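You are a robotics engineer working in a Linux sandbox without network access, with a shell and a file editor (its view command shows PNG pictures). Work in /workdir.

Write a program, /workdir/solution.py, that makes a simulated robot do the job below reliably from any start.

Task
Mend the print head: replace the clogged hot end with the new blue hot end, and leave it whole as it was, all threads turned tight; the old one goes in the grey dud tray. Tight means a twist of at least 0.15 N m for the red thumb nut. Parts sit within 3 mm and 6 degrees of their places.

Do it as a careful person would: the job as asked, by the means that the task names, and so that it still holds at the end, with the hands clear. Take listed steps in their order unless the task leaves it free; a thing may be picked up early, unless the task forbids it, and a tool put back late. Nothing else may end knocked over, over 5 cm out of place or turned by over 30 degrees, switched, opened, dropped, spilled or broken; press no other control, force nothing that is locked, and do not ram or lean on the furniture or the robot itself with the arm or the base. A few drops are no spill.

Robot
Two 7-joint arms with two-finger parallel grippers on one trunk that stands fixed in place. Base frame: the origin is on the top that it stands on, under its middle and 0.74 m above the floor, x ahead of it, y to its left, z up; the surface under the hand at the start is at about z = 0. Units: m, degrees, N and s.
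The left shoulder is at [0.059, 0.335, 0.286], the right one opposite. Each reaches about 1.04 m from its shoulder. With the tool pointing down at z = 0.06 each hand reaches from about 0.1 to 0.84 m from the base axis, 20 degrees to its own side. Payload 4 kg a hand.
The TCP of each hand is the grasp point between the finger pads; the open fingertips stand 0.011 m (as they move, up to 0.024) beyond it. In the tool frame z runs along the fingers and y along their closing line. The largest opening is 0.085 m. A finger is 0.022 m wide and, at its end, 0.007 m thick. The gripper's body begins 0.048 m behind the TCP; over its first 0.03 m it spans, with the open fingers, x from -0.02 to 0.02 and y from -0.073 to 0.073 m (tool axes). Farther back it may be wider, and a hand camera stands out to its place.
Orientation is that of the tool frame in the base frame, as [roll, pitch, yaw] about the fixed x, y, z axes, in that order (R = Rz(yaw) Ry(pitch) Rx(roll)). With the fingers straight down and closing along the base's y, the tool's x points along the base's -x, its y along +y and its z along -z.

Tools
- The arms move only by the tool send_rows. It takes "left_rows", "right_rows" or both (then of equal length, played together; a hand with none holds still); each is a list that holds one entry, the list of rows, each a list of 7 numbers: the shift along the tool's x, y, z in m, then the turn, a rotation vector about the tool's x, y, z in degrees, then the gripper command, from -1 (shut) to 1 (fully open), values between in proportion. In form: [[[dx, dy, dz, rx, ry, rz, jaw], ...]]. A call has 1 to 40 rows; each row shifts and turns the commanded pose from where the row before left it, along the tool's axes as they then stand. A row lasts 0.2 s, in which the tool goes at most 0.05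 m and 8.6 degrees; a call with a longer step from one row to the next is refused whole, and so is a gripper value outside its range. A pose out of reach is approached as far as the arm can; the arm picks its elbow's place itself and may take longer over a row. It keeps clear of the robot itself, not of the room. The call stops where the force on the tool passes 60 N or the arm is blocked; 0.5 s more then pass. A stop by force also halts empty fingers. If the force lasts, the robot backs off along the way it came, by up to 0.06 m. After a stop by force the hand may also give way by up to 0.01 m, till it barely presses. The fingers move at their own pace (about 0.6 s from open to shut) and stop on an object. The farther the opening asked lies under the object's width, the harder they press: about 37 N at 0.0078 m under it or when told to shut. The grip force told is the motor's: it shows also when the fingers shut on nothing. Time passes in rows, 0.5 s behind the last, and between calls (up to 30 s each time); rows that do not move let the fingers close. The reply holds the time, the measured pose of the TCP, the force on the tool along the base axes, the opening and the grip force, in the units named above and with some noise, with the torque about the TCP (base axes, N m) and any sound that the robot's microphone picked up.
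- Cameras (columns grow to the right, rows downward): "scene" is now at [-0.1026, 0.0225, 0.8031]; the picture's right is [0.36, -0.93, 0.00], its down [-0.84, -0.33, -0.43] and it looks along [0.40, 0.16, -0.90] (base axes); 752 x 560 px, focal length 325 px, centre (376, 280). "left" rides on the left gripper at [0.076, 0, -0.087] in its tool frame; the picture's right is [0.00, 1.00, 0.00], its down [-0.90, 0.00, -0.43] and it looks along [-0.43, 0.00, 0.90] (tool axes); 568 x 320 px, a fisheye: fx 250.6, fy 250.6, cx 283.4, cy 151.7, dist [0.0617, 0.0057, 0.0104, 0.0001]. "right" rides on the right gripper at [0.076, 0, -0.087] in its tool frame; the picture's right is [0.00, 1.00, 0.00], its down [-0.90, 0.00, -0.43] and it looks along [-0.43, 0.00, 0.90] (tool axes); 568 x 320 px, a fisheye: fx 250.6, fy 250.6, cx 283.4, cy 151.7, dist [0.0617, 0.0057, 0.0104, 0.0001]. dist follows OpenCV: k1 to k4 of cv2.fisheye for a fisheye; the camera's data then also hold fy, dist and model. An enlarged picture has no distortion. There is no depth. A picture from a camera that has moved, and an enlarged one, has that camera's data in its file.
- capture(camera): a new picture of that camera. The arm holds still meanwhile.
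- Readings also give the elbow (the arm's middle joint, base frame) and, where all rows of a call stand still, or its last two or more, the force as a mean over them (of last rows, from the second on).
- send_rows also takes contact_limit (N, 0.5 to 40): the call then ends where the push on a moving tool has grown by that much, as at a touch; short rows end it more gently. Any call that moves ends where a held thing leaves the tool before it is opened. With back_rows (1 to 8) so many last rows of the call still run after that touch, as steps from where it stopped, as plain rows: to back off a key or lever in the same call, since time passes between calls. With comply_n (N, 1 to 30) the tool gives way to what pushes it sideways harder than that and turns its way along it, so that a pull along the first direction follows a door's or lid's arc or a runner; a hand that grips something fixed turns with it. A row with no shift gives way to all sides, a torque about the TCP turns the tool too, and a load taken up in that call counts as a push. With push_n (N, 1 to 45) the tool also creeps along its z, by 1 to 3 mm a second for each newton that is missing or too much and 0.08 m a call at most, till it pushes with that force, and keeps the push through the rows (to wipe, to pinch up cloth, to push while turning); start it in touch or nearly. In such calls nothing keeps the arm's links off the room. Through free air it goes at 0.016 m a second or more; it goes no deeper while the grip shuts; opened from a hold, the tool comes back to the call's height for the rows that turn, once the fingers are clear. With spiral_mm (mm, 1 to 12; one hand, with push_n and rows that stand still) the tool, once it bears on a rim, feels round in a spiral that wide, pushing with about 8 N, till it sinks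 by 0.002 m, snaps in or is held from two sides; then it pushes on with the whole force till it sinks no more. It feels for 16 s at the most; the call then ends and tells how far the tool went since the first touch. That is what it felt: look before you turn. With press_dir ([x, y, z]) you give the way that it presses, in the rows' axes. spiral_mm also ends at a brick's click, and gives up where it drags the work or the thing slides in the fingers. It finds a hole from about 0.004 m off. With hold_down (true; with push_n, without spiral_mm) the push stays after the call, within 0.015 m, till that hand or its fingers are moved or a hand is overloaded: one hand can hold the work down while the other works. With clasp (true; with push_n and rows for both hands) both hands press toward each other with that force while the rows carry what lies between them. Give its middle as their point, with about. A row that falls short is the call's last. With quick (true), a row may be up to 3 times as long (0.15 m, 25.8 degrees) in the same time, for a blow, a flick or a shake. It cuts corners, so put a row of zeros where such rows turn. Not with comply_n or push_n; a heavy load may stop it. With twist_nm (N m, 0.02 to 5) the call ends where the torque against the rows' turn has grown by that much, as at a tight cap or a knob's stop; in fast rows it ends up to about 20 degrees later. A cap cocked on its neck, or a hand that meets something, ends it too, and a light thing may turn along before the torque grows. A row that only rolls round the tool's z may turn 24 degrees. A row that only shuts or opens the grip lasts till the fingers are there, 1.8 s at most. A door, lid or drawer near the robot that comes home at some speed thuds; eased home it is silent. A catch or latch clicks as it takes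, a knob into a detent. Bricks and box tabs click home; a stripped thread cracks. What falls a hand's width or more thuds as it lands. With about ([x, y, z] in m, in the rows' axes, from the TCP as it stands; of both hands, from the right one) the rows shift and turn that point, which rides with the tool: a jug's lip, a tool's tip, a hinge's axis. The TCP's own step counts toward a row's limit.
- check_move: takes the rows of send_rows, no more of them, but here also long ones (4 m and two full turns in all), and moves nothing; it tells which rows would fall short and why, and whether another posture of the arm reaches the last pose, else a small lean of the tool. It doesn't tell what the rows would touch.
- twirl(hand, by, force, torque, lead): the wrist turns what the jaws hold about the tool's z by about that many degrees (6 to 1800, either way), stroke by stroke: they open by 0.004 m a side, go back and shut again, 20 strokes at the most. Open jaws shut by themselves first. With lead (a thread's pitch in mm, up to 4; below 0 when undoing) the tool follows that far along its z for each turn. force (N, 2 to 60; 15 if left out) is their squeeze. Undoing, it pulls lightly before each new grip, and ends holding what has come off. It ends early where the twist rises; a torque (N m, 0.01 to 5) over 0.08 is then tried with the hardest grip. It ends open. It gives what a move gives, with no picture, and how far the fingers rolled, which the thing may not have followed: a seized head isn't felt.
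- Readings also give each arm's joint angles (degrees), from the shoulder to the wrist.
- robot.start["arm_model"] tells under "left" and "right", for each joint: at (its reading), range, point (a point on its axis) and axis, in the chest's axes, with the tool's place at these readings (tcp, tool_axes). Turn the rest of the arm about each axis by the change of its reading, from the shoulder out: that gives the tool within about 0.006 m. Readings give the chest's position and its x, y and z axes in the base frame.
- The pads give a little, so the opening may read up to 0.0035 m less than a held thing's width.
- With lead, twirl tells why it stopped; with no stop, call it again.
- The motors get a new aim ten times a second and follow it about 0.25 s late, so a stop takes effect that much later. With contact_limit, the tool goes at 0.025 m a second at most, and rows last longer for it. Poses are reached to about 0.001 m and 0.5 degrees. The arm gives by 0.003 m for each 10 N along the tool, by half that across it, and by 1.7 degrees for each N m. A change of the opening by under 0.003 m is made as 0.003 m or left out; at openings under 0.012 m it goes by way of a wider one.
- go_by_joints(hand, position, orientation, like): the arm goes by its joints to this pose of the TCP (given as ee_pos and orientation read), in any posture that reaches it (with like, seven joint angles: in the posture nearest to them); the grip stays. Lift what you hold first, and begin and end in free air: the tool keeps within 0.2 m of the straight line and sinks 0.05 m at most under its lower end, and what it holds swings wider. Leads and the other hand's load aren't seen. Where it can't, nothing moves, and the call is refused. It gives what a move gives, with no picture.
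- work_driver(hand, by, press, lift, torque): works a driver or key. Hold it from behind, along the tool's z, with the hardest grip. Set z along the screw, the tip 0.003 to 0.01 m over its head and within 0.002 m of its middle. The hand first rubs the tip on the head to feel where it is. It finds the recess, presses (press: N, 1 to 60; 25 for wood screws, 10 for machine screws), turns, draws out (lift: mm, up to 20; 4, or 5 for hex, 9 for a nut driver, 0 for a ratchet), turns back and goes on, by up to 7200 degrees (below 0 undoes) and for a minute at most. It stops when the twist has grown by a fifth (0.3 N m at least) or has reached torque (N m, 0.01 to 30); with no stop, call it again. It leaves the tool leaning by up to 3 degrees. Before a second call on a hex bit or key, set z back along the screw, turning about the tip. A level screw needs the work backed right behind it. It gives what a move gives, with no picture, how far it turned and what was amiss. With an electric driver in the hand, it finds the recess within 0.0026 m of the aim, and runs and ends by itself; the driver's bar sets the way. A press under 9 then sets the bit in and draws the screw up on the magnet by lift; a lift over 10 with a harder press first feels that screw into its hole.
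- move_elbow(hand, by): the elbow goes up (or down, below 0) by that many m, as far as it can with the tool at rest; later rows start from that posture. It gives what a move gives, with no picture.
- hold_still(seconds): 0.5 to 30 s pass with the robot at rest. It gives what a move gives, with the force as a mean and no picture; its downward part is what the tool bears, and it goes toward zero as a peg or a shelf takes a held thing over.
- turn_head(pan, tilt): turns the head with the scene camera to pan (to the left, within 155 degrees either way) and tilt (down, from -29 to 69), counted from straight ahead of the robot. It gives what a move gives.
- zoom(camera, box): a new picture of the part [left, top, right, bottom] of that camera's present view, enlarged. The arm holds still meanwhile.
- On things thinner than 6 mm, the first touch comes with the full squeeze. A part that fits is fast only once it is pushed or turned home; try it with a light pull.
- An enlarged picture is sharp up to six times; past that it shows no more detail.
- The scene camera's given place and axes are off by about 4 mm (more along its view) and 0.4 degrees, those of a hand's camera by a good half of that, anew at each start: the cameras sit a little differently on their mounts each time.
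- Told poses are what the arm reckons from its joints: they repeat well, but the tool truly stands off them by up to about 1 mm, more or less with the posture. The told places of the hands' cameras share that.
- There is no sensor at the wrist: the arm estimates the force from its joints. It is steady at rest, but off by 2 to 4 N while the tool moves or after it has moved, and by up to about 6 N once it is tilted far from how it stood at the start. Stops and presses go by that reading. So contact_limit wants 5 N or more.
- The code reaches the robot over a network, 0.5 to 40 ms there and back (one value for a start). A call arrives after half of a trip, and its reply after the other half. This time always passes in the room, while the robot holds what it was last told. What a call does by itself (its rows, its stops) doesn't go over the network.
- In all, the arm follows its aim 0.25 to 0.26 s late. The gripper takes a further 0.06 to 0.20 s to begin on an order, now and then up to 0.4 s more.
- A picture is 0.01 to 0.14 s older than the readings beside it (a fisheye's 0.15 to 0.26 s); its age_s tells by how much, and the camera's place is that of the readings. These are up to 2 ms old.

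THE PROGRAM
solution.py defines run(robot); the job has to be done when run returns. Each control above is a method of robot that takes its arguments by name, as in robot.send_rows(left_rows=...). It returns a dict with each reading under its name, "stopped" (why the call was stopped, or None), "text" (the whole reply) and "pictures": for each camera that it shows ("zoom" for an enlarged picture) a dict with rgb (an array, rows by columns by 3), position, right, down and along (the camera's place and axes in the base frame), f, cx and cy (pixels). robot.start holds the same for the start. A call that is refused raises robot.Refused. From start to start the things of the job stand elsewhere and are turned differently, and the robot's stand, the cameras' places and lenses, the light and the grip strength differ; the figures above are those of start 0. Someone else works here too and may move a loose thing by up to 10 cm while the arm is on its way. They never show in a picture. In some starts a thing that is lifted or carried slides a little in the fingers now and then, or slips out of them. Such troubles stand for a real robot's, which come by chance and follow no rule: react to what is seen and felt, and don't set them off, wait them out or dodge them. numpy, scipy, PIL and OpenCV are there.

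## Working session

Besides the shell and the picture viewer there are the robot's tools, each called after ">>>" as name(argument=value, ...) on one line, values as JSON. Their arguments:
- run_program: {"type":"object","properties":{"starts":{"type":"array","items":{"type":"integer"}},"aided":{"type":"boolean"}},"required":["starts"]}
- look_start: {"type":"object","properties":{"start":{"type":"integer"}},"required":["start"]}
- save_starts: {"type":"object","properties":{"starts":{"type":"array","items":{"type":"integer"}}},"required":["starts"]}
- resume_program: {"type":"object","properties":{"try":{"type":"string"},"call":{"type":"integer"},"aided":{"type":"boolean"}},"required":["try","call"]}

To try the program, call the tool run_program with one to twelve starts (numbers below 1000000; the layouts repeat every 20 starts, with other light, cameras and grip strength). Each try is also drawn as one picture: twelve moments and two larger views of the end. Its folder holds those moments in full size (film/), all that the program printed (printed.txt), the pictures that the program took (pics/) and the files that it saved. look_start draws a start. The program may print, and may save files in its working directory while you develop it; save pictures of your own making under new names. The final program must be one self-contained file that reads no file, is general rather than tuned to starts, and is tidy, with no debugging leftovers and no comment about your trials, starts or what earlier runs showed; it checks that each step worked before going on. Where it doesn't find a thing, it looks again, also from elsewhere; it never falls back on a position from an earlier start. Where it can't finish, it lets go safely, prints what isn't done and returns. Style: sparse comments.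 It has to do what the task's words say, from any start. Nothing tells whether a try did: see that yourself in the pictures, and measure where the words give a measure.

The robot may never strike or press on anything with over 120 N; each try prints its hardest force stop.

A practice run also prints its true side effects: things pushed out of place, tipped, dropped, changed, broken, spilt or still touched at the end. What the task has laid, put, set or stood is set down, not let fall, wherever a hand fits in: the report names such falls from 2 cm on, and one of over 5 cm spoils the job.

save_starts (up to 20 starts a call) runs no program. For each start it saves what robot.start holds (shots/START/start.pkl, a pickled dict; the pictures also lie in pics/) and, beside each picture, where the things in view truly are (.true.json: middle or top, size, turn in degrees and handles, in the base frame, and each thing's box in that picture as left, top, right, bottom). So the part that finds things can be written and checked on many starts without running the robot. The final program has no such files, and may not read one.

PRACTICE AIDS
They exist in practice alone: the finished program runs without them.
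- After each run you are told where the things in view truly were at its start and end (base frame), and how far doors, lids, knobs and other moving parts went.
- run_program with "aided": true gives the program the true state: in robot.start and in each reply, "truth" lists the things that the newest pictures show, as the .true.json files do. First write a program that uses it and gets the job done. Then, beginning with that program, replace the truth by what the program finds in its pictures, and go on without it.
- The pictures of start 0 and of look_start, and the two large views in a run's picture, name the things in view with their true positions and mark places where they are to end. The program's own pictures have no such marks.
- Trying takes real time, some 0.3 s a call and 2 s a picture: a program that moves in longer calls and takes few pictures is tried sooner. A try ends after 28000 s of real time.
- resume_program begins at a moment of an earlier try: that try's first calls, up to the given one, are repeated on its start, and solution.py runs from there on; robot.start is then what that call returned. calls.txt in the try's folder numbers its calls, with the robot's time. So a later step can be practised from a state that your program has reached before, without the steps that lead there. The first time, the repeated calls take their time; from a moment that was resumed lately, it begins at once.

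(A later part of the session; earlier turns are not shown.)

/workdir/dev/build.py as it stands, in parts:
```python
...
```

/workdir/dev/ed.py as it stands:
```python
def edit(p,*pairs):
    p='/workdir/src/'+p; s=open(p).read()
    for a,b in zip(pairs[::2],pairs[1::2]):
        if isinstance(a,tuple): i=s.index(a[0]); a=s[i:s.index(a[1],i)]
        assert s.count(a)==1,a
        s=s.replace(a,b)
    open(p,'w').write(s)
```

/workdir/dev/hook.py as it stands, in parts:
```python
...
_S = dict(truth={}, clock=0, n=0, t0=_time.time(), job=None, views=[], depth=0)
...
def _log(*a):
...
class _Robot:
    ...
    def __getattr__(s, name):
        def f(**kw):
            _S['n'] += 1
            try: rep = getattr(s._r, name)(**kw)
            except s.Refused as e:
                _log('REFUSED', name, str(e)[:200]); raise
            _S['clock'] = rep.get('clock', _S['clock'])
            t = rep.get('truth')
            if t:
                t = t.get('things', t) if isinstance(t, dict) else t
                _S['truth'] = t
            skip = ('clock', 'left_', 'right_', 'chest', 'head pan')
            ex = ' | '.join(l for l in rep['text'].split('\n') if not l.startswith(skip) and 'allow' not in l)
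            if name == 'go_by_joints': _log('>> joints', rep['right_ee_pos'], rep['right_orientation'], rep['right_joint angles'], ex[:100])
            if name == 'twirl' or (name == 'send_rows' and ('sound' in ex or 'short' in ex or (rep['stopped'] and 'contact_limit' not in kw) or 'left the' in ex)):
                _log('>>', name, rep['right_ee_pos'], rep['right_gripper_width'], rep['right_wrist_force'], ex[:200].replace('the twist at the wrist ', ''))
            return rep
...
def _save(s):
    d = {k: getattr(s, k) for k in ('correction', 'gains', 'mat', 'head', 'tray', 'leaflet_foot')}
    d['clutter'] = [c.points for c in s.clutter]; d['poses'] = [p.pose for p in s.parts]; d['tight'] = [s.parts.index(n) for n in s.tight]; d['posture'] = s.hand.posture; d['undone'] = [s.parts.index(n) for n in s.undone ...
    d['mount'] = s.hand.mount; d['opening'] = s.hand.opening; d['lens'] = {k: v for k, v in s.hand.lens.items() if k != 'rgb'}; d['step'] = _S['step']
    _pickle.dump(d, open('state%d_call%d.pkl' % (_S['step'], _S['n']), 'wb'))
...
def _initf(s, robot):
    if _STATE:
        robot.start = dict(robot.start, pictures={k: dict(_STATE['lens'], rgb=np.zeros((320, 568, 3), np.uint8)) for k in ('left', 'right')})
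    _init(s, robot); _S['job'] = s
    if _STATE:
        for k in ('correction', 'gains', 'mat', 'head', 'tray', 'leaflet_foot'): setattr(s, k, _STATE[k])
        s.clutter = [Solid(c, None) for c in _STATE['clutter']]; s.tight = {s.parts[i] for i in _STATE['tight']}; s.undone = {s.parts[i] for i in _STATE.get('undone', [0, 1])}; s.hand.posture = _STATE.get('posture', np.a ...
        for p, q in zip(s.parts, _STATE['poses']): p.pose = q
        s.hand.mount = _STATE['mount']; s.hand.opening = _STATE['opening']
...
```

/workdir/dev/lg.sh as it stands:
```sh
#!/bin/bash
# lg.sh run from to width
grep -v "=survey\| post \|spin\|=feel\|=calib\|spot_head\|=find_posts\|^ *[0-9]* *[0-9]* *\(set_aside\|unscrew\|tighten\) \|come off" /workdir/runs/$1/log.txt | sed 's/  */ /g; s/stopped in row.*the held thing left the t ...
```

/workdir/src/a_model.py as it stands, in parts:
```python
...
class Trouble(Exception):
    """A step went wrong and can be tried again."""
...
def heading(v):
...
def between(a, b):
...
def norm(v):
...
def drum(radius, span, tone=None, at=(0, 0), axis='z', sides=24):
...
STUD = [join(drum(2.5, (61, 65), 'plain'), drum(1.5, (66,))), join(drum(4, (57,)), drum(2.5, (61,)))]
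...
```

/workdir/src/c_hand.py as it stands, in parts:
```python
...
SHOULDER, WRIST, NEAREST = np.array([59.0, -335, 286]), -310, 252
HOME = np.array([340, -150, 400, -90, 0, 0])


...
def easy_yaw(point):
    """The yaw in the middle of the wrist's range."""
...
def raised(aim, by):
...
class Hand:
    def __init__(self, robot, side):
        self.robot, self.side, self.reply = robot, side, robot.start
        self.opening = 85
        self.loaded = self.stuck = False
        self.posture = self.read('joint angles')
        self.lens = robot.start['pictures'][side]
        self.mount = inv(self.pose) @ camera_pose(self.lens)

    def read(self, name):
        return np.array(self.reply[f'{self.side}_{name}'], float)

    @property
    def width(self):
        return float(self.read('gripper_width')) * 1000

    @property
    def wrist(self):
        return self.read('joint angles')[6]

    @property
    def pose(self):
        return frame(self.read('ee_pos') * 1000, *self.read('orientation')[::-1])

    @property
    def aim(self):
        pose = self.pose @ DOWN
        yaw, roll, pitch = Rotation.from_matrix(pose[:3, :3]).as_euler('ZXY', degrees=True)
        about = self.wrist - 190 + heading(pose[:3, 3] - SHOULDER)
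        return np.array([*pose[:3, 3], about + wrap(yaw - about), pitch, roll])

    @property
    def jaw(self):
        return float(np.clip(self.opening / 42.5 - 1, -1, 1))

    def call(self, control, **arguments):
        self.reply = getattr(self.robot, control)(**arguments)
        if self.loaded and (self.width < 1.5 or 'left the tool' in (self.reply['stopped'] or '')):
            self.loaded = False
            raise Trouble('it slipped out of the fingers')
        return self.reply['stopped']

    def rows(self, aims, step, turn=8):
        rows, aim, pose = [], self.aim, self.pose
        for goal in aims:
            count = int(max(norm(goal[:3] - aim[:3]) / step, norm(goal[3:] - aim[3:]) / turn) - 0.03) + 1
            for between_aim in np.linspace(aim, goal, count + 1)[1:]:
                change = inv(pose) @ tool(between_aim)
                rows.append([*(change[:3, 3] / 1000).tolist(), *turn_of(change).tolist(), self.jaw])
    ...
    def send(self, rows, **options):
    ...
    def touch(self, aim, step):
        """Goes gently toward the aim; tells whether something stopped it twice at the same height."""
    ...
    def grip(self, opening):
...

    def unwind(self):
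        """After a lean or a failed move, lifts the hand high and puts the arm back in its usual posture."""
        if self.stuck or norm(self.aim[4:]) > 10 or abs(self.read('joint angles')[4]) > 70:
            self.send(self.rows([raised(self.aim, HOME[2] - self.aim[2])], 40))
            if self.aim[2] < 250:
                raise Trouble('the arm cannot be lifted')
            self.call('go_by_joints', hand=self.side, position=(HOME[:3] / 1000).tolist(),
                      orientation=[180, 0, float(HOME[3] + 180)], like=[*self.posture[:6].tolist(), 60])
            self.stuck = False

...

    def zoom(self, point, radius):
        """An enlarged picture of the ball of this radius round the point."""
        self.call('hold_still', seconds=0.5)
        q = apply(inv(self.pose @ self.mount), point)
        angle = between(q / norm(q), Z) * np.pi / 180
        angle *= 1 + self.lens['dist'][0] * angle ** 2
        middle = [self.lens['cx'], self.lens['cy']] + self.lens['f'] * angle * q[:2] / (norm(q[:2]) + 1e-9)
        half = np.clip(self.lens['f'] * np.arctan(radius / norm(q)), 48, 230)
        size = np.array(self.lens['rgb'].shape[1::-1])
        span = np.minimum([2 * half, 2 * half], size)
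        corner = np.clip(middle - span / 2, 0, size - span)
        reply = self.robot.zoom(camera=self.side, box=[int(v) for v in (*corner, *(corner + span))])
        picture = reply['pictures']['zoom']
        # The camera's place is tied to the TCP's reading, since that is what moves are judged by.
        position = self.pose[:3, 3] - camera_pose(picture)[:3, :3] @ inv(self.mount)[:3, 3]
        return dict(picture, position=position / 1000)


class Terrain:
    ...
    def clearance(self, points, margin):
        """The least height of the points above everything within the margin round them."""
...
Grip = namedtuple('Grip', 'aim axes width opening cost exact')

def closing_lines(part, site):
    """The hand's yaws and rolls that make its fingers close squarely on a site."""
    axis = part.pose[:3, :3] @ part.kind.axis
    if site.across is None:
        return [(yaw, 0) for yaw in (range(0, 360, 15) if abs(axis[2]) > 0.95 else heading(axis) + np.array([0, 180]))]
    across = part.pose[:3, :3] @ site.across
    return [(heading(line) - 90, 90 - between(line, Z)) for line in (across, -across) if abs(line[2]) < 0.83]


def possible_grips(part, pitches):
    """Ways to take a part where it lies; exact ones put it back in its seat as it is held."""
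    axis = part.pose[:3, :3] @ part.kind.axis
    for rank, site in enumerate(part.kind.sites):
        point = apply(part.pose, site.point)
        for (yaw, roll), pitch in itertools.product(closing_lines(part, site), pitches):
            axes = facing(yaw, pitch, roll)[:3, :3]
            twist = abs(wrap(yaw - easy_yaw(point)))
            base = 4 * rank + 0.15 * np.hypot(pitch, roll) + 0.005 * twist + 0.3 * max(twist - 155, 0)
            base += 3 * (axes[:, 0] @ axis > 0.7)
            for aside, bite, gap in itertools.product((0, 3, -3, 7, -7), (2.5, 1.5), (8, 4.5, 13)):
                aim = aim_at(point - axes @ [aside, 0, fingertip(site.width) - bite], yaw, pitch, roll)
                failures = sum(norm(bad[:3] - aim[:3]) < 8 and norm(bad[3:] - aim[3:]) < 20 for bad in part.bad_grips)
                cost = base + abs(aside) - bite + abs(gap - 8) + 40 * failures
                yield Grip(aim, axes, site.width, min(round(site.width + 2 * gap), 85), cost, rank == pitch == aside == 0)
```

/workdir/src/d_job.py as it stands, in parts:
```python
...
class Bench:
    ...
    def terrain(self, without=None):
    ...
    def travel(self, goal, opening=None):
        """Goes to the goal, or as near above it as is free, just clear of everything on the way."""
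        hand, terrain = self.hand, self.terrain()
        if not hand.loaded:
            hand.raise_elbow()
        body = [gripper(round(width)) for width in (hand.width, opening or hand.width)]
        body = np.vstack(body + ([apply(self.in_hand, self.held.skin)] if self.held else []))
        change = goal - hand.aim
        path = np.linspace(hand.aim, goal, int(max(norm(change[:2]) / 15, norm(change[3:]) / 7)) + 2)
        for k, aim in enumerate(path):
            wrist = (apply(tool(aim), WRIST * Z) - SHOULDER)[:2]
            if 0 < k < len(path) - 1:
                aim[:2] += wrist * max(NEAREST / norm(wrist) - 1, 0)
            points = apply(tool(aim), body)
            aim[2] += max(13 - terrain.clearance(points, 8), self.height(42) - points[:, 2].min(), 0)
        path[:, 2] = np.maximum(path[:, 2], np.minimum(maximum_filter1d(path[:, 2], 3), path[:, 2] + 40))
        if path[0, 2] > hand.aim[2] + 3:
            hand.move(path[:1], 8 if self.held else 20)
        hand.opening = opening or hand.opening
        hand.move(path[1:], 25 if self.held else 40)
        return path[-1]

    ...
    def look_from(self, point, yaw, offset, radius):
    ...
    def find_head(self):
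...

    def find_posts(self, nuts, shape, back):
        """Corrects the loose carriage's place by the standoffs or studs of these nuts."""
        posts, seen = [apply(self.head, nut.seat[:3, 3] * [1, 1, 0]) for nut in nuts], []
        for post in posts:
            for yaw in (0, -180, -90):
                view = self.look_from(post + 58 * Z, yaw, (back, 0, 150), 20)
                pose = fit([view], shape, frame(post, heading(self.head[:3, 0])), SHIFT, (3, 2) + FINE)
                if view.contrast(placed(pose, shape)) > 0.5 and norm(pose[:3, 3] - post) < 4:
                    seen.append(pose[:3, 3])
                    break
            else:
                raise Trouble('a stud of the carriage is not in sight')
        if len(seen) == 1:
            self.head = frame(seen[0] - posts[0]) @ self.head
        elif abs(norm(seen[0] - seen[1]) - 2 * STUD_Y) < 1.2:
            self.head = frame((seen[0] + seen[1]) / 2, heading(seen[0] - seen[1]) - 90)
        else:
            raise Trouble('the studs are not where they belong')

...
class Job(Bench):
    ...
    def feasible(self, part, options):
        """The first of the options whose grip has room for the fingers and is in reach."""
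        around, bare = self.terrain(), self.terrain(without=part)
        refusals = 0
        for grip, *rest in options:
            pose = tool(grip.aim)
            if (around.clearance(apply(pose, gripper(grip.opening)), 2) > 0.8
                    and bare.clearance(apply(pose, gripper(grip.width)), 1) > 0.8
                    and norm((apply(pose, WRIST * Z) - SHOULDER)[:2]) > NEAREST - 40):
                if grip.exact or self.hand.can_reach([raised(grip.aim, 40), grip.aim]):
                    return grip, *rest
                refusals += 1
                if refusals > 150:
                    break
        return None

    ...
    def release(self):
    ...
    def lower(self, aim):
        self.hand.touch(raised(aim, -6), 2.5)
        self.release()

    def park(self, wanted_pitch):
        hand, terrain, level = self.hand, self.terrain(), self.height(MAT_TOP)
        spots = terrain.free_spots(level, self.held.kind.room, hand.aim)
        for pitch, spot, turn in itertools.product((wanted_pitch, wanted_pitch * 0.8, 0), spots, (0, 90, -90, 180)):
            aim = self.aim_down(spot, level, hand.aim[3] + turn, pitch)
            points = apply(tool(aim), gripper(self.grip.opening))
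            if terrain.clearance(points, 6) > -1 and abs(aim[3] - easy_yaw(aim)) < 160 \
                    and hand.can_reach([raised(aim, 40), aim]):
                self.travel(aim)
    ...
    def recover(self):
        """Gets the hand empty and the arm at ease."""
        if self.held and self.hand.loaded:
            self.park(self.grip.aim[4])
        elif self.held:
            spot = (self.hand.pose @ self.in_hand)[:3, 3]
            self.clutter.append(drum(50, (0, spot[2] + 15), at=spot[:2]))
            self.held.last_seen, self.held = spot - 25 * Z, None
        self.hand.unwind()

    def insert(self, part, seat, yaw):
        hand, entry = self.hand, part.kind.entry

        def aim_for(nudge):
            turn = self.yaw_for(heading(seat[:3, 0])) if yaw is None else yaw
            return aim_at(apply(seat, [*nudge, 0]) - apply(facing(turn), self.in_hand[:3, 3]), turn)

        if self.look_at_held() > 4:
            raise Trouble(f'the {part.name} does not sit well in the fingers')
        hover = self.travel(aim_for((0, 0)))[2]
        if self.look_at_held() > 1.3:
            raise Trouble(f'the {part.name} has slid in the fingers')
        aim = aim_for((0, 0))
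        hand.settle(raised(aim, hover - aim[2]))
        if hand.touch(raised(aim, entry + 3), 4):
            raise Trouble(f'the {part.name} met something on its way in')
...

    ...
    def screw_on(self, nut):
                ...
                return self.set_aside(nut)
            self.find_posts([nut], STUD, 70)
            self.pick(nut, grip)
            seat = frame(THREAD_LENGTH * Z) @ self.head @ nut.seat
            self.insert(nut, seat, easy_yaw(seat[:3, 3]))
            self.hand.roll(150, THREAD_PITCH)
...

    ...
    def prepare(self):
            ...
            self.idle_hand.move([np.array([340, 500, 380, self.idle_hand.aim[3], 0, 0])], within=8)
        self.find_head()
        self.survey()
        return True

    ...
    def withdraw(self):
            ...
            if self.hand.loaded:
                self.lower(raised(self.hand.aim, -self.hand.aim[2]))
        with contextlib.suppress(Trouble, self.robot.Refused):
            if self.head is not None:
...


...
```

```bash
cd /workdir && dev/lg.sh 023_start22 0 800 200 | grep -v "=inspect"; python - <<'EOF'
import pickle,glob
d=pickle.load(open(sorted(glob.glob('/workdir/shots/*/start.pkl'))[0],'rb'))
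print(d['arm_model']['right'])
EOF
```

```text
 0 0 #### step 0 real 0
 26 49 #### step 1 real 69
 32 55 =locate left nut 331.1 -79.5 70.4 ypr 100.0 0.0 0.0 err [1.1 0.5 1.9] Tyaw 0.0 Ttilt 0 
 79 179 DROP left nut at -10.6 60.3 83.5 ypr -124.4 0.0 -0.1
 80 180 !! unscrew
 89 190 =locate left nut 330.2 -16.8 15.5 ypr -175.8 1.3 -179.3 err [ 1.1 1.3 -0. ] Tyaw 4.0 Ttilt 180 
 89 190 #### step 2 real 379
 96 198 =locate right nut 331.7 -160.1 70.4 ypr 3.3 0.0 0.0 err [ 1.7 -0.1 1.9] Tyaw 0.0 Ttilt 0 
 146 326 DROP right nut at 0.1 -70.6 75.0 ypr -179.7 -0.3 -0.2
 147 327 !! unscrew
 156 338 =locate right nut 336.4 -237.2 22.7 ypr 129.7 54.2 -4.1 err [ 1.4 -0.2 0.7] Tyaw 123.0 Ttilt 54 
 156 338 #### step 3 real 761
 162 347 =locate fan shroud 331.7 -120.1 58.4 ypr 0.5 0.0 0.0 err [0.7 0.8 1.4] Tyaw 0.0 Ttilt 0 
 163 347 pick fan shroud grip[ 331.7 -120.1 83.7 -179.5 0. 0. ] o46 c1.7
 172 360 =pick w 30.0 j[ 62. 28. 33. 124. -28. 35. -8.] 
 175 363 DROP fan shroud at 9.4 -11.2 94.3 ypr 0.4 0.0 0.0
 176 364 !! set_aside
 184 376 =locate fan shroud 331.9 -119.8 58.4 ypr 0.3 0.0 0.0 err [0.9 1.1 1.4] Tyaw 0.0 Ttilt 0 cpu 7
 185 376 pick fan shroud grip[ 331.9 -119.8 83.7 -179.7 0. 0. ] o46 c1.7
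 191 394 =pick w 30.0 j[ 57. 27. 25. 124. -21. 32. -16.] 
 197 404 =lower [-0. -0.5 0. ] at [ 430.8 -239.7 52.9 -179.7 0. 0. ] j[ 29. 34. 22. 119. -25. 31. 11.] 
 205 416 =locate fan shroud 431.1 -239.8 27.4 ypr -0.3 0.0 0.0 err [1.1 0.2 1.4] Tyaw 0.0 Ttilt 0 
 205 416 #### step 4 real 891
 212 426 =locate left nut 329.7 -16.5 16.1 ypr -168.9 0.3 -180.0 err [0.7 1.5 0.6] Tyaw 4.0 Ttilt 180 
 212 426 #### step 5 real 906
 218 433 =locate right nut 336.4 -237.0 22.4 ypr 134.0 54.8 -1.9 err [ 1.5 -0. 0.4] Tyaw 123.0 Ttilt 54 
 218 433 #### step 6 real 918
 224 441 =locate clogged hot end 331.9 -120.1 42.4 ypr 0.5 0.0 0.0 err [-0.6 0.9 1.4] Tyaw 0.0 Ttilt 0 
 228 445 pick clogged hot end grip[ 311.9 -120.2 64.2 0.5 0. 0. ] o38 c-1.8
 235 455 =pick w 22.0 j[ 26. 29. -18. 127. 19. 26. 122.] 
 237 458 DROP clogged hot end at 10.8 21.3 90.0 ypr -12.6 0.1 -0.2
 245 466 =locate clogged hot end 331.2 -96.2 45.9 ypr -6.0 -8.8 18.3 err [-0.2 1.4 1.1] Tyaw -36.0 Ttilt 73 
 250 472 pick clogged hot end grip[308.4 -94.1 64.6 -6. 0. 0. ] o38 c1.1
 260 485 =pick w 23.2 j[ 29. 30. -19. 124. 20. 28. 111.] 
 266 495 =lower [-1.1 -0.1 -0.7] at [247.3 -19. 49. -5.6 0. 0. ] j[ 46. 34. -17. 121. 21. 28. 95.] 
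 273 502 =locate clogged hot end 272.0 -21.2 22.4 ypr -7.4 0.0 0.0 err [-0.5 1.5 1.4] Tyaw 83.0 Ttilt 90 cpu 3
 278 510 pick clogged hot end grip[252.2 -18.7 44.2 -7.4 0. 0. ] o38 c-1.9
 287 521 =pick w 22.0 j[ 52. 34. -8. 121. 10. 26. 105.] 
 294 532 =lower [-0.1 0.8 0.4] at [388.9 70.4 48.3 -90.2 0. 0. ] j[ 58. 46. 13. 90. -13. 46. 50.] 
 301 540 =locate clogged hot end 388.6 51.6 26.4 ypr -91.0 0.0 0.0 err [0.7 3.1 1.4] Tyaw 0.0 Ttilt 90 
 301 540 #### step 7 real 1101
 313 564 =locate new hot end 370.8 -330.2 22.4 ypr -148.8 0.0 0.0 err [2.6 0.1 1.4] Tyaw -150.0 Ttilt 0 
 323 589 pick new hot end grip[ 387.9 -319.9 44.2 -148.8 0. 0. ] o38 c-2.4
 328 598 =pick w 22.0 j[ 25. 34. 32. 129. -41. 28. 71.] 
 328 598 insert new hot end 331.5 -119.7 42.4 ypr 0.7 0.0 0.0 None
 330 599 =look_at_held 0.52 inhand 20.2 -0.0 -21.5 ypr -0.4 -0.2 0.3 err [ 2.3 -0.3 1.4] Tyaw -149.0 Ttilt 0 c1.00 
 332 605 DROP new hot end at 2.2 -12.0 86.6 ypr -6.6 -0.1 -0.1
 333 606 !! insert
 340 613 =locate new hot end 315.9 -139.1 47.1 ypr -23.4 -13.4 16.2 err [0.9 0.7 0.1] Tyaw -18.0 Ttilt 22 
 340 613 pick new hot end grip[ 297.7 -131.5 64.2 -23.4 0. 0. ] o38 c-1.9
 348 624 =pick w 22.4 j[ 43. 26. 5. 131. -6. 23. 123.] 
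 354 635 =lower [-0.4 1.2 -2.1] at [255.1 -16.8 45.4 -23.3 15. 0. ] j[ 42. 37. -6. 117. -20. 33. 127.] 
 356 640 >> joints [0.3397, -0.1499, 0.4003] [-180.0, -0.2, 90.0] [64.1, 1.8, 33.3, 87.8, -1.2, 90.6, 59.3] 
 363 649 =locate new hot end 268.4 -21.4 22.4 ypr -24.0 0.0 0.0 err [0.3 1.5 1.4] Tyaw -24.0 Ttilt 0 
 372 661 pick new hot end grip[250.1 -13.2 44.2 -24. 0. 0. ] o38 c-2.0
 382 675 =pick w 22.0 j[ 58. 33. -1. 121. 1. 25. 96.] 
 382 675 insert new hot end 331.4 -119.9 42.4 ypr 0.5 0.0 0.0 None
 384 676 =look_at_held 0.53 inhand 19.6 0.0 -22.4 ypr -0.4 -0.0 -0.4 err [0.3 2. 1.4] Tyaw -25.0 Ttilt 0 c1.00 
 388 681 =look_at_held 0.09 inhand 19.7 0.1 -22.4 ypr -0.3 -0.0 -0.4 err [0. 0.7 1. ] Tyaw 0.0 Ttilt 1 c1.00 
 393 689 =insert dz 0.10 
 401 697 =locate new hot end 331.6 -120.2 42.4 ypr 0.7 0.0 0.0 err [0.1 0.7 1.4] Tyaw 0.0 Ttilt 0 
 401 697 #### step 8 real 1370
 407 703 =locate fan shroud 431.3 -240.1 27.4 ypr -0.3 0.0 0.0 err [ 1.3 -0. 1.4] Tyaw 0.0 Ttilt 0 
 413 711 pick fan shroud grip[ 431.3 -240.1 52.7 -90.3 0. 0. ] o46 c-2.1
 422 721 =pick w 30.0 j[ 18. 33. 6. 118. -7. 29. 83.] 
 422 721 insert fan shroud 331.5 -119.6 58.4 ypr 0.2 0.0 0.0 None
 424 722 =look_at_held 0.45 inhand -0.5 0.3 -25.5 ypr 90.0 0.1 0.2 err [1.6 0.1 1.1] Tyaw 0.0 Ttilt 0 c0.86 
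 426 727 DROP fan shroud at 0.4 -0.3 94.2 ypr -0.0 -0.2 0.5
 427 728 !! insert
 434 736 =locate fan shroud 331.3 -119.1 58.4 ypr 0.2 0.0 0.0 err [1.3 0.9 1.4] Tyaw 0.0 Ttilt 0 cpu 8
 434 736 #### step 9 real 1442
 440 751 =locate left nut 330.1 -16.6 15.9 ypr -160.1 0.5 -179.8 err [1.1 1.4 0.4] Tyaw 4.0 Ttilt 180 
 441 751 pick left nut grip[ 335.9 -10.8 38.2 -135. -30. 0. ] o39 c6.0
 450 764 =pick w 24.0 j[ 61. 57. 24. 78. -18. 79. 12.] 
 456 778 =lower [ 0.3 0.2 -0.6] at [ 290.1 4.7 34.8 -224.7 55. 0. ] j[ 100. 64. 27. 92. 20. 64. -139.] 
 458 790 >> joints [0.3398, -0.1499, 0.4002] [179.8, 0.0, 89.8] [66.5, 1.7, 35.6, 88.0, -0.9, 90.5, 58.8] 
 465 798 =locate left nut 308.3 -7.8 22.7 ypr -137.7 77.9 -93.9 err [0.8 0.6 1.8] Tyaw -44.0 Ttilt 90 
 466 798 pick left nut grip[ 310. -9.4 44.2 -223.9 -30. 0. ] o39 c12.5
 475 814 =pick w 22.4 j[ 66. 56. 56. 113. -73. 79. -13.] 
 481 828 =lower [ 0.3 -0.4 0.1] at [ 290. 4.9 33. -223.9 55. 0. ] j[ 101. 64. 28. 93. 21. 63. -140.] 
 483 840 >> joints [0.34, -0.1502, 0.3997] [-180.0, -0.1, 89.9] [64.9, 1.9, 34.1, 87.9, -1.1, 90.5, 59.1] 
 490 848 =locate left nut 305.9 -11.3 23.4 ypr -85.5 0.0 0.0 err [0.9 0.7 0.9] Tyaw -21.0 Ttilt 0 
 494 852 pick left nut grip[ 305.9 -11.3 42.1 -120. 0. 0. ] o39 c-2.5
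 500 861 =pick w 23.6 j[ 80. 42. 41. 116. -44. 39. 49.] 
 500 861 insert left nut 330.6 -79.5 75.4 ypr 0.2 0.0 0.0 -134.75
 502 862 =look_at_held 0.37 inhand 0.8 0.2 -18.5 ypr 34.3 0.1 -0.2 err [0.7 0.3 0.9] Tyaw -21.0 Ttilt 0 c1.00 
 504 866 DROP left nut at -0.1 39.5 90.7 ypr -100.5 0.4 -0.2
 505 866 !! insert
 519 887 =locate left nut 338.5 -11.3 22.3 ypr -39.8 72.5 38.7 err [ 1.9 2.1 -0.5] Tyaw -81.0 Ttilt 70 cpu 5
 520 887 pick left nut grip[ 340.6 -23.4 41.5 -259.8 -15. 0. ] o39 c15.4
 527 902 =pick w 24.0 j[ 65. 40. 39. 122. -68. 41. -55.] 
 533 912 =lower [-0.2 0.9 -3.2] at [ 297.1 43.8 43.3 -259.9 55. 0. ] j[ 93. 82. 58. 56. -20. 103. -128.] 
 534 915 >> send_rows [0.2961, 0.0448, 0.2587] 0.0388 [0.4, -0.6, -0.2] right hand out of reach, approached as far as the arm can: row 6 (row 6: joint 6 at its end (1 is at the shoulder); short by 0.0
 535 925 >> joints [0.34, -0.1501, 0.4] [-180.0, 0.1, 89.7] [65.1, 1.9, 34.3, 87.8, -1.0, 90.6, 58.9] 
 542 934 =locate left nut 299.6 31.2 23.4 ypr -58.6 0.0 0.0 err [0.6 1.2 0.9] Tyaw -84.0 Ttilt 0 
 546 938 pick left nut grip[ 299.6 31.2 42.1 -120. 0. 0. ] o39 c-2.5
 555 949 =pick w 23.6 j[ 83. 44. 40. 110. -41. 42. 41.] 
 555 949 insert left nut 330.4 -79.1 75.4 ypr 0.2 0.0 0.0 -134.68
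 557 950 =look_at_held 1.13 inhand 1.5 0.2 -17.8 ypr 61.7 0.2 -0.2 err [ 0.7 -0.3 1. ] Tyaw -85.0 Ttilt 1 c1.00 
 561 955 =look_at_held 0.06 inhand 1.5 0.2 -17.8 ypr 61.7 0.2 -0.2 err [ 0.5 -0.2 1.3] Tyaw -99.0 Ttilt 0 c0.68 
 591 985 =insert dz -0.89 
 604 1010 =locate left nut 330.9 -79.0 73.9 ypr 117.9 0.0 0.0 err [0.9 1. 0.4] Tyaw 107.0 Ttilt 0 
 604 1010 #### step 10 real 1885
 611 1019 =locate right nut 336.4 -237.1 22.7 ypr 152.8 53.4 13.6 err [ 1.4 -0.1 0.7] Tyaw 123.0 Ttilt 54 
 611 1019 pick right nut grip[ 337.5 -238.2 42.3 -224. 0. 0. ] o39 c-2.2
 620 1036 =pick w 22.0 j[ 47. 33. 39. 136. -52. 26. -9.] 
 626 1045 =lower [ 0.1 0.2 -1.2] at [ 345. -249.6 37. -224.1 -45. 0. ] j[ 11. 56. 31. 107. -44. 77. 6.] 
 628 1053 >> joints [0.3399, -0.1496, 0.4001] [180.0, 0.2, 90.2] [59.4, 2.1, 28.1, 87.5, -0.8, 90.8, 58.9] 
 635 1061 =locate right nut 337.6 -240.1 23.4 ypr 151.0 0.0 0.0 err [ 1.6 -0.1 0.9] Tyaw 113.0 Ttilt 0 
 638 1065 pick right nut grip[ 337.6 -240.1 42.1 -165. 0. 0. ] o39 c-2.5
 644 1075 =pick w 23.6 j[ 34. 30. 21. 135. -33. 19. 30.] 
 644 1075 insert right nut 330.1 -159.0 75.4 ypr 0.2 0.0 0.0 -145.01
 646 1076 =look_at_held 0.61 inhand 0.6 0.2 -18.3 ypr -43.6 -0.1 -0.1 err [ 1.3 -0.6 1. ] Tyaw 114.0 Ttilt 0 c1.00 
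 648 1080 DROP right nut at 1.7 -66.2 90.9 ypr 164.5 0.1 -0.1
 649 1080 !! insert
 657 1091 =locate right nut 334.0 -224.3 16.3 ypr 175.6 2.3 179.8 err [ 1.9 -0.3 0.8] Tyaw 37.0 Ttilt 180 
 658 1091 pick right nut grip[ 343.1 -233.4 35.9 -45. 55. 0. ] o39 c13.3
 667 1104 =pick w 22.0 j[-18. 59. -12. 101. -22. 69. 160.] 
 674 1118 =lower [-0. 0.1 0.1] at [ 360. -250.5 34.8 -225.5 -45. 0. ] j[ 20. 62. 48. 105. -53. 89. 13.] 
 676 1126 >> joints [0.3401, -0.1498, 0.3999] [-179.9, 0.2, 90.0] [58.6, 2.2, 27.5, 87.5, -0.9, 90.8, 58.8] 
 683 1135 =locate right nut 343.1 -231.2 22.8 ypr 43.2 53.2 -91.2 err [1.6 0.3 1.8] Tyaw 134.0 Ttilt 90 
 684 1135 pick right nut grip[ 339.1 -227.1 42.2 -45.8 -30. 0. ] o39 c8.6
 693 1146 =pick w 22.0 j[ 84. 45. 47. 140. -5. 7. 92.] 
 700 1157 =lower [-0.4 1.3 -0.6] at [ 347.9 -288.2 33. -45.7 55. 0. ] j[-25. 61. -14. 97. -15. 72. 158.] 
 702 1165 >> joints [0.3397, -0.15, 0.3996] [-180.0, -0.1, 89.9] [60.7, 1.9, 29.7, 87.8, -1.0, 90.5, 58.9] 
 709 1173 =locate right nut 334.7 -273.2 23.4 ypr 104.3 0.0 0.0 err [ 1.7 -0.2 0.9] Tyaw 67.0 Ttilt 0 
 712 1177 pick right nut grip[ 334.7 -273.2 42.1 -165. 0. 0. ] o39 c-2.5
 721 1190 =pick w 23.6 j[ 26. 29. 19. 138. -34. 17. 39.] 
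 721 1190 insert right nut 330.1 -158.7 75.4 ypr 0.2 0.0 0.0 -144.96
 723 1191 =look_at_held 0.45 inhand 0.7 0.2 -18.6 ypr -90.8 0.1 0.5 err [ 0.6 -0.7 0.9] Tyaw 67.0 Ttilt 0 c1.00 
 727 1195 =look_at_held 0.07 inhand 0.6 0.2 -18.6 ypr -90.8 0.1 0.5 err [ 0.5 -0.3 0.9] Tyaw 87.0 Ttilt 1 c0.80 
 737 1205 =insert dz -1.09 
 750 1230 =locate right nut 330.9 -159.0 73.5 ypr -155.8 0.0 0.0 err [ 0.9 1. -0. ] Tyaw -49.0 Ttilt 0 
 750 1230 #### step 11 real 2236
 759 1243 =locate clogged hot end 388.8 52.0 26.4 ypr -91.2 0.0 0.0 err [0.9 2.5 1.4] Tyaw -103.0 Ttilt 90 cpu 4
 759 1243 withdraw 
 761 1251 end real 2268
{'at': [-2.22, 19.6, -39.06, 87.44, 12.51, 77.4, 142.06], 'range': [[-175.0, 175.0], [-126.0, 126.0], [-175.0, 175.0], [2.0, 145.0], [-175.0, 175.0], [-117.0, 117.0], [-175.0, 175.0]], 'point': [[0.06, -0.33, -0.1283], [0.0598, -0.3354, 0.0], [0.1301, -0.3445, 0.1982], [0.197, -0.3421, 0.3978], [0.3538, -0.2119, 0.3536], [0.4352, -0.1482, 0.3305], [0.4351, -0.1481, 0.1631]], 'axis': [[0.0, 0.0, 1.0], [0.0387, 0.9993, 0.0], [-0.3351, 0.013, -0.9421], [-0.5631, 0.7989, 0.2113], [-0.7695, -0.6002, 0.2182], [-0.615, 0.7885, -0.0001], [-0.0001, 0.0001, 1.0]], 'slides': [False, False, False, False, False, False, False], 'tcp': [0.4351, -0.1481, 0.021], 'tool_axes': [[-1.0, -0.0002, -0.0001], [-0.0002, 1.0, -0.0001], [0.0001, -0.0001, -1.0]]}
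```

```bash
cd /workdir && python - <<'EOF'
import pickle,glob,numpy as np
for f in sorted(glob.glob('/workdir/shots/*/start.pkl'),key=lambda f:int(f.split('/')[-2])):
    d=pickle.load(open(f,'rb'))
    print(f.split('/')[-2],np.round(d['right_joint angles']),np.round(d['right_ee_pos'],2),np.round(d['right_orientation']),np.round(d['left_joint angles']),np.round(d['left_ee_pos'],2))
EOF
grep -h "=pick" runs/019_start28/log.txt runs/020_start28/log.txt | head
```

```text
0 [ -2.  20. -39.  87.  12.  77. 142.] [ 0.44 -0.15  0.31] [-180.    0. -180.] [-11.  10. -36.  89.   6.  82. 155.] [0.41 0.21 0.35]
1 [-26.  33. -65.  84.  30.  82. 140.] [ 0.49 -0.23  0.29] [180.   0. 180.] [ -2.  13. -30.  86.   7.  82. 151.] [0.42 0.18 0.34]
2 [  12.   12.   39.  101.   -8.   70. -151.] [ 0.41 -0.45  0.28] [180.   0. 180.] [ 19.  36. -23.  55.  13.  91. 142.] [0.54 0.06 0.32]
3 [-23.  33. -62.  84.  29.  80. 140.] [ 0.5  -0.22  0.28] [180.   0. 180.] [  4.  21. -32.  89.  11.  74. 142.] [0.44 0.14 0.28]
4 [-20.  30. -55.  84.  24.  78. 144.] [ 0.5  -0.22  0.28] [ 180.    0. -180.] [ -9.  15. -37.  98.  10.  70. 150.] [0.41 0.2  0.28]
5 [110. -32.  64.  99.  28.  95. 133.] [ 0.35 -0.3   0.37] [180.   0. 180.] [  8.  24. -32.  85.  13.  75. 138.] [0.45 0.1  0.28]
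6 [  1.  22. -39.  86.  14.  78. 139.] [ 0.44 -0.13  0.3 ] [ 180.    0. -180.] [-17.  22. -40.  87.  14.  76. 156.] [0.48 0.25 0.29]
7 [ -9.  17. -45.  80.  12.  88. 145.] [ 0.43 -0.17  0.37] [180.   0. 180.] [ 18.   9. -21.  88.   3.  83. 140.] [0.36 0.11 0.35]
8 [110. -32.  65. 102.  29.  93. 132.] [ 0.35 -0.3   0.35] [-180.    0.  180.] [ 21.  37. -20.  55.  12.  90. 142.] [0.54 0.05 0.31]
9 [  16.   26.   52.   88.  -21.   76. -143.] [ 0.49 -0.47  0.27] [-180.    0.  180.] [ 23.  37. -18.  53.  11.  91. 143.] [0.54 0.04 0.32]
10 [-11.  18. -49.  81.  13.  87. 143.] [ 0.43 -0.17  0.36] [-180.    0.  180.] [  4.  20. -34.  82.  11.  81. 142.] [0.44 0.13 0.33]
11 [-42.  33. -81.  87.  32.  88. 142.] [ 0.46 -0.29  0.32] [180.   0. 180.] [ 25.  10. -15.  86.   2.  85. 140.] [0.36 0.1  0.36]
12 [ -6.  17. -42.  84.  12.  83. 144.] [ 0.43 -0.16  0.34] [180.   0. 180.] [-14.  10. -37.  95.   6.  78. 156.] [0.4  0.22 0.32]
13 [ -5.  19. -42.  85.  13.  81. 142.] [ 0.43 -0.15  0.33] [-180.   -0.  180.] [-34.  33. -74.  85.  31.  86. 141.] [0.48 0.26 0.32]
14 [ -9.  21. -45.  94.  15.  72. 141.] [ 0.43 -0.16  0.27] [180.   0. 180.] [ 18.  12. -24.  86.   5.  83. 137.] [0.36 0.09 0.35]
15 [114. -27.  72.  96.  26.  93. 136.] [ 0.37 -0.28  0.37] [180.   0. 180.] [ 21.  22. -19.  69.   7.  90. 142.] [0.45 0.08 0.37]
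16 [ 26.  13. -16.  88.   4.  79. 137.] [ 0.37 -0.08  0.33] [-180.    0. -180.] [  26.   36.   66.   81.  -33.   84. -140.] [0.54 0.42 0.27]
17 [-37.  37. -78.  90.  36.  83. 137.] [ 0.47 -0.27  0.28] [-180.   -0. -180.] [-33.  21. -74.  85.  20.  89. 140.] [0.41 0.21 0.37]
18 [ -6.  18. -43.  85.  12.  82. 144.] [ 0.43 -0.16  0.33] [-180.    0. -180.] [ -45.   34. -102.   90.   34.   96.  125.] [0.39 0.24 0.37]
19 [-42.  39. -85.  92.  39.  85. 135.] [ 0.46 -0.28  0.28] [180.   0. 180.] [ 24.  14. -21.  85.   5.  82. 135.] [0.37 0.07 0.34]
 186   370    =pick w 29.9 
```

```bash
cd /workdir && python - <<'EOF'
exec(open('dev/ed.py').read())
edit('c_hand.py',
"HOME = np.array([340, -150, 400, -90, 0, 0])\n",
"HOME, HOME_JOINTS = np.array([480, -200, 400, -90, 0, 0]), [18, 22, 0, 63, 0, 95, 72]\nUPRIGHT = np.array([1, 1, 1, 1, 0, 0])\n",
"        self.posture = self.read('joint angles')\n","",
("    def unwind(self):","    def zoom(self"),'''    @property
    def strained(self):
        joints = self.read('joint angles')
        return self.stuck or norm(self.aim[4:]) > 10 or joints[1] < 0 or abs(joints[4]) > 70

    def go_home(self):
        """Lifts the hand high and puts the arm in its usual posture."""
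        self.send(self.rows([raised(self.aim, 40)], 20))
        for _ in range(8):
            if not self.send(self.rows([raised(self.aim * UPRIGHT, HOME[2] - self.aim[2])], 30)):
                break
        if self.aim[2] < 180:
            raise Trouble('the arm cannot be lifted')
        self.call('go_by_joints', hand=self.side, position=(HOME[:3] / 1000).tolist(),
                  orientation=[180, 0, float(HOME[3] + 180)], like=HOME_JOINTS)
        self.stuck = False

    def route(self, goal):
        """The corners of the way to the goal; the hand leans only at either end, so that the wrist does not flip."""
        return [self.aim, self.aim * UPRIGHT, goal * UPRIGHT, goal]

    def can_reach(self, goal):
        rows = self.rows([raised(aim, 40) for aim in self.route(goal)] + [goal], 120, 25)
        try:
            return 'fall short' not in self.robot.check_move(**{f'{self.side}_rows': [rows]})['text']
        except self.robot.Refused:
            return False

''',
("def closing_lines","def possible_grips"),'''def closing_lines(part, site):
    """The hand's yaws and rolls for closing on a site, and how far from square each is."""
    axis = part.pose[:3, :3] @ part.kind.axis
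    if site.across is None and abs(axis[2]) > 0.95:
        return [(yaw, 0, 0) for yaw in range(0, 360, 15)]
    across = np.cross(Z, axis) if site.across is None else part.pose[:3, :3] @ site.across
    lines = [line / norm(line) for line in (across, -across) if abs(line[2]) < 0.83]
    return [(heading(line) - 90 + skew, 90 - between(line, Z), abs(skew))
            for line in lines for skew in (0, 22, -22, 45, -45)]


''',
"for (yaw, roll), pitch in","for (yaw, roll, skew), pitch in",
"base = 4 * rank + 0.15","base = 4 * rank + 2 * skew + 0.15",
"""                yield Grip(aim, axes, site.width, min(round(site.width + 2 * gap), 85), cost, rank == pitch == aside == 0)""",
"""                opening = min(round(site.width + 2 * gap), 85)
                yield Grip(aim, axes, site.width, opening, cost, rank == skew == pitch == aside == 0)""")
edit('d_job.py',
("        change = goal - hand.aim","        for k, aim in enumerate(path):"),'''        corners = hand.route(goal)
        counts = [int(max(norm(leg[:2]) / 15, norm(leg[3:]) / 7) + 0.9) for leg in np.diff(corners, axis=0)]
        counts[1] = max(counts[1], 1)
        path = np.vstack([np.linspace(a, b, n, endpoint=False) for a, b, n in zip(corners, corners[1:], counts)] + [goal])
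''',
"self.hand.can_reach([raised(grip.aim, 40), grip.aim])","self.hand.can_reach(grip.aim)",
"""            if terrain.clearance(points, 6) > -1 and abs(aim[3] - easy_yaw(aim)) < 160 \\
                    and hand.can_reach([raised(aim, 40), aim]):""",
"""            if terrain.clearance(points, 6) > -1 and abs(aim[3] - easy_yaw(aim)) < 160 and hand.can_reach(aim):""",
"""        self.hand.touch(raised(aim, -6), 2.5)
        self.release()
""","""        self.hand.touch(raised(aim, -6), 2.5)
        if self.hand.aim[2] > aim[2] + 12:
            self.note_obstacle()
            raise Trouble(f'something is in the way of the {self.held.name}')
        self.release()

    def note_obstacle(self):
        spot = (self.hand.pose @ self.in_hand)[:3, 3]
        self.clutter.append(drum(50, (0, spot[2] + 15), at=spot[:2]))
        return spot
""",
("            spot = (self.hand.pose @ self.in_hand)[:3, 3]\n            self.clutter.append(drum(50","    def insert"),
'''            self.held.last_seen, self.held = self.note_obstacle() - 25 * Z, None
        if self.hand.strained:
            self.hand.go_home()

''',
"""                self.lower(raised(self.hand.aim, -self.hand.aim[2]))
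""","""                self.hand.touch(raised(self.hand.aim, -self.hand.aim[2]), 2.5)
                self.release()
""",
"        self.find_head()\n","        self.hand.go_home()\n        self.find_head()\n",
"def find_posts(self, nuts, shape, back):","def find_posts(self, nuts, shape, back, first_yaw=0):",
"            for yaw in (0, -180, -90):\n                view = self.look_from(post","            for yaw in (first_yaw, -180, -90, 0):\n                view = self.look_from(post",
"""            self.find_posts([nut], STUD, 70)
""","""            yaw = easy_yaw(self.head[:3, 3])
            self.find_posts([nut], STUD, 70, yaw)
""",
"self.insert(nut, seat, easy_yaw(seat[:3, 3]))","self.insert(nut, seat, yaw)")
EOF
sed -i "s/ d\['posture'\] = s.hand.posture;//; s/; s.hand.posture = _STATE.get('posture', np.array(\[-2.2, 19.6, -39.1, 87.4, 12.5, 77.4, 142.1\]))//" dev/hook.py; grep -n posture dev/hook.py src/*.py; grep -h "short" runs/023_start26/log.txt | head -2; grep -n "stopped" -r runs/023_start26/*.txt | head -3
```

```text
src/c_hand.py:147:        """Lifts the hand high and puts the arm in its usual posture."""
 502   812   >> send_rows [0.2355, 0.1667, 0.0754] 0.0224 [-0.1, 1.4, 0.3] right hand out of reach, approached as far as the arm can: row 20 (row 20: joint 7 at its end (1 is at the shoulder); short by 0.001 m and 4.0 degrees)
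 590   955  >> send_rows [0.2117, 0.1229, 0.0985] 0.0391 [-2.3, 0.5, 2.8] right hand out of reach, approached as far as the arm can: row 2 (row 2: joint 6, 7 at its end (1 is at the shoulder); short by 0.01 m and 0.0 degrees) | stops so far: 2
runs/023_start26/log.txt:12:  75   165   >> twirl [0.2798, 0.0696, 0.0981] 0.0224 [0.6, 0.0, 1.2] fingers rolled: -180.0 | strokes: 2 | stopped: it has come off its thread and is still held
runs/023_start26/log.txt:22: 137   304   >> twirl [0.2808, -0.0105, 0.099] 0.0241 [-0.1, -0.2, 0.1] fingers rolled: -200.0 | strokes: 2 | stopped: it has come off its thread and is still held
```

```bash
cd /workdir && python - <<'EOF'
exec(open('dev/ed.py').read())
edit('c_hand.py',"""            if not self.send(self.rows([raised(self.aim * UPRIGHT, HOME[2] - self.aim[2])], 30)):
                break
""","""            self.send(self.rows([raised(self.aim * UPRIGHT, HOME[2] - self.aim[2])], 30))
            if self.aim[2] > HOME[2] - 20:
                break
""")
s=open('dev/hook.py').read()
s=s.replace("""            if name == 'go_by_joints'""","""            if 'stops so far' in ex:
                k = ex.split('stops so far:')[1].split()[0]
                if k != _S.get('stops'): _S['stops'] = k; _log('STOP', name, rep['right_ee_pos'], rep['right_wrist_force'], rep['right_joint angles'], rep['right_elbow'], ex[:250])
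                ex = ex.replace('stops so far: ' + k, '')
            if name == 'check_move' and 'fall short' in rep['text']: _S['refused'] = _S.get('refused', 0) + 1
            if name == 'go_by_joints'""")
open('dev/hook.py','w').write(s)
EOF
python dev/build.py dev notight=1 dev/drops.py
```

```text
1471 lines
```

>>> run_program(starts=[26,28,23,35], aided=true)

```text
start 26: the program ran to its end; ended at 1240 s after 771 calls; force stops 0; side effects: none; picture: runs/024_start26/film.png
truly, at the start (base frame, m): new blue hot end middle [0.326, -0.178, 0.021], turned -81.0 degrees; orange fan shroud middle [0.269, 0.03, 0.054], turned -90.0 degrees; red thumb nut middle [0.28, 0.07, 0.065], turned -90.0 degrees; red thumb nut middle [0.28, -0.01, 0.065], turned -90.0 degrees; clogged hot end middle [0.276, 0.03, 0.041], turned -90.0 degrees; dud tray top [0.335, 0.205, 0.014], turned -90.0 degrees; grey dud tray middle [0.335, 0.205, 0.023], turned -90.0 degrees; print head leaflet middle [0.564, 0.031, 0.133], turned -92.0 degrees; print head carriage middle [0.296, 0.03, 0.044], turned -90.0 degrees; print head board middle [0.3, 0.03, 0.015], turned -90.0 degrees
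truly, at the end (base frame, m): new blue hot end middle [0.277, 0.03, 0.041], turned -91.0 degrees; orange fan shroud middle [0.27, 0.03, 0.054], turned -90.0 degrees; red thumb nut middle [0.281, 0.07, 0.07], turned -23.0 degrees; red thumb nut middle [0.28, -0.01, 0.07], turned 158.0 degrees; clogged hot end middle [0.336, 0.205, 0.025], turned -179.0 degrees; dud tray top [0.335, 0.205, 0.014], turned -90.0 degrees; print head carriage middle [0.296, 0.03, 0.044], turned -90.0 degrees; print head board middle [0.3, 0.03, 0.015], turned -90.0 degrees; grey dud tray middle [0.335, 0.205, 0.023], turned -90.0 degrees; print head leaflet middle [0.564, 0.031, 0.133], turned -92.0 degrees
Trying again: it slipped out of the fingers
Trying again: it slipped out of the fingers
Trying again: it slipped out of the fingers
Trying again: it slipped out of the fingers
Trying again: it slipped out of the fingers
Trying again: it slipped out of the fingers
Trying again: it slipped out of the fingers
Trying again: the arm did not get where it was sent
Trying again: the arm did not get where it was sent
Trying again: it slipped out of the fingers
Trying again: it slipped out of the fingers
The print head is mended.

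start 28: the program ran to its end; ended at 1241 s after 734 calls; force stops 0; side effects: none; picture: runs/024_start28/film.png
truly, at the start (base frame, m): new blue hot end middle [0.46, -0.193, 0.021], turned -22.0 degrees; orange fan shroud middle [0.319, -0.12, 0.054], turned -90.0 degrees; red thumb nut middle [0.33, -0.08, 0.065], turned -90.0 degrees; red thumb nut middle [0.33, -0.16, 0.065], turned -90.0 degrees; clogged hot end middle [0.326, -0.12, 0.041], turned -90.0 degrees; dud tray top [0.385, 0.055, 0.014], turned -90.0 degrees; print head carriage middle [0.346, -0.12, 0.044], turned -90.0 degrees; print head board middle [0.35, -0.12, 0.015], turned -90.0 degrees; print head leaflet middle [0.618, -0.137, 0.133], turned -92.0 degrees; grey dud tray middle [0.385, 0.055, 0.023], turned -90.0 degrees
truly, at the end (base frame, m): new blue hot end middle [0.328, -0.12, 0.041], turned -90.0 degrees; orange fan shroud middle [0.32, -0.12, 0.054], turned -90.0 degrees; red thumb nut middle [0.331, -0.08, 0.07], turned 93.0 degrees; red thumb nut middle [0.331, -0.16, 0.07], turned -70.0 degrees; clogged hot end middle [0.387, 0.059, 0.025], turned -90.0 degrees; dud tray top [0.385, 0.055, 0.014], turned -90.0 degrees; print head carriage middle [0.347, -0.12, 0.044], turned -90.0 degrees; print head board middle [0.35, -0.12, 0.015], turned -90.0 degrees; grey dud tray middle [0.385, 0.055, 0.023], turned -90.0 degrees; print head leaflet middle [0.618, -0.137, 0.133], turned -92.0 degrees
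Trying again: it slipped out of the fingers
Trying again: it slipped out of the fingers
Trying again: it slipped out of the fingers
Trying again: it slipped out of the fingers
Trying again: it slipped out of the fingers
Trying again: it slipped out of the fingers
Trying again: it slipped out of the fingers
Trying again: it slipped out of the fingers
Trying again: it slipped out of the fingers
The print head is mended.

start 23: the program ran to its end; ended at 1298 s after 793 calls; force stops 0; side effects: none; picture: runs/024_start23/film.png
truly, at the start (base frame, m): new blue hot end middle [0.365, -0.226, 0.021], turned 47.0 degrees; orange fan shroud middle [0.319, -0.02, 0.054], turned -90.0 degrees; red thumb nut middle [0.33, 0.02, 0.065], turned -90.0 degrees; red thumb nut middle [0.33, -0.06, 0.065], turned -90.0 degrees; clogged hot end middle [0.326, -0.02, 0.041], turned -90.0 degrees; dud tray top [0.35, 0.111, 0.014], turned -30.0 degrees; print head leaflet middle [0.609, -0.068, 0.133], turned -91.0 degrees; print head carriage middle [0.346, -0.02, 0.044], turned -90.0 degrees; grey dud tray middle [0.35, 0.111, 0.023], turned -30.0 degrees; print head board middle [0.35, -0.02, 0.015], turned -90.0 degrees
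truly, at the end (base frame, m): new blue hot end middle [0.327, -0.019, 0.041], turned 93.0 degrees; orange fan shroud middle [0.319, -0.019, 0.054], turned -90.0 degrees; red thumb nut middle [0.33, 0.02, 0.07], turned 59.0 degrees; red thumb nut middle [0.33, -0.06, 0.07], turned -32.0 degrees; clogged hot end middle [0.35, 0.112, 0.025], turned -120.0 degrees; dud tray top [0.35, 0.111, 0.014], turned -30.0 degrees; print head carriage middle [0.346, -0.02, 0.044], turned -90.0 degrees; print head board middle [0.35, -0.02, 0.015], turned -90.0 degrees; grey dud tray middle [0.35, 0.111, 0.023], turned -30.0 degrees; print head leaflet middle [0.609, -0.068, 0.133], turned -91.0 degrees
Trying again: it slipped out of the fingers
Trying again: it slipped out of the fingers
Trying again: it slipped out of the fingers
Trying again: it slipped out of the fingers
Trying again: it slipped out of the fingers
Trying again: the fingers missed the new hot end
Trying again: it slipped out of the fingers
Trying again: it slipped out of the fingers
Trying again: it slipped out of the fingers
The print head is mended.

start 35: the program ran to its end; ended at 1573 s after 839 calls; force stops 0; side effects: none; picture: runs/024_start35/film.png
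truly, at the start (base frame, m): new blue hot end middle [0.468, -0.258, 0.021], turned 40.0 degrees; orange fan shroud middle [0.319, -0.07, 0.054], turned -90.0 degrees; red thumb nut middle [0.33, -0.03, 0.065], turned -90.0 degrees; red thumb nut middle [0.33, -0.11, 0.065], turned -90.0 degrees; clogged hot end middle [0.326, -0.07, 0.041], turned -90.0 degrees; dud tray top [0.385, 0.105, 0.014], turned -90.0 degrees; print head leaflet middle [0.622, -0.008, 0.133], turned -90.0 degrees; grey dud tray middle [0.385, 0.105, 0.023], turned -90.0 degrees; print head carriage middle [0.346, -0.07, 0.044], turned -90.0 degrees; print head board middle [0.35, -0.07, 0.015], turned -90.0 degrees; orange club t-shirt middle [0.315, -0.684, 0.033], its own corners (two of the hem, then the upper outer ends) [[0.249, -0.687, 0.002], [0.305, -0.689, 0.001], [0.343, -0.783, 0.001], [0.257, -0.606, 0.006]], the middle of its top edge [0.397, -0.69, 0.002], 20% lying open
truly, at the end (base frame, m): new blue hot end middle [0.327, -0.07, 0.041], turned -90.0 degrees; orange fan shroud middle [0.319, -0.071, 0.054], turned -90.0 degrees; red thumb nut middle [0.318, 0.025, 0.021], turned 57.0 degrees; red thumb nut middle [0.335, -0.168, 0.019], turned -137.0 degrees; clogged hot end middle [0.388, 0.106, 0.025], turned -89.0 degrees; dud tray top [0.385, 0.105, 0.014], turned -90.0 degrees; print head carriage middle [0.346, -0.07, 0.044], turned -90.0 degrees; print head board middle [0.35, -0.07, 0.015], turned -90.0 degrees; grey dud tray middle [0.385, 0.105, 0.023], turned -90.0 degrees; print head leaflet middle [0.622, -0.008, 0.133], turned -90.0 degrees
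Trying again: it slipped out of the fingers
Trying again: it slipped out of the fingers
Trying again: it slipped out of the fingers
Trying again: it slipped out of the fingers
Trying again: it slipped out of the fingers
Trying again: it slipped out of the fingers
Trying again: the fingers missed the fan shroud
Not done: screw the left nut tight; screw the right nut tight; leave the clogged hot end in the dud tray
```

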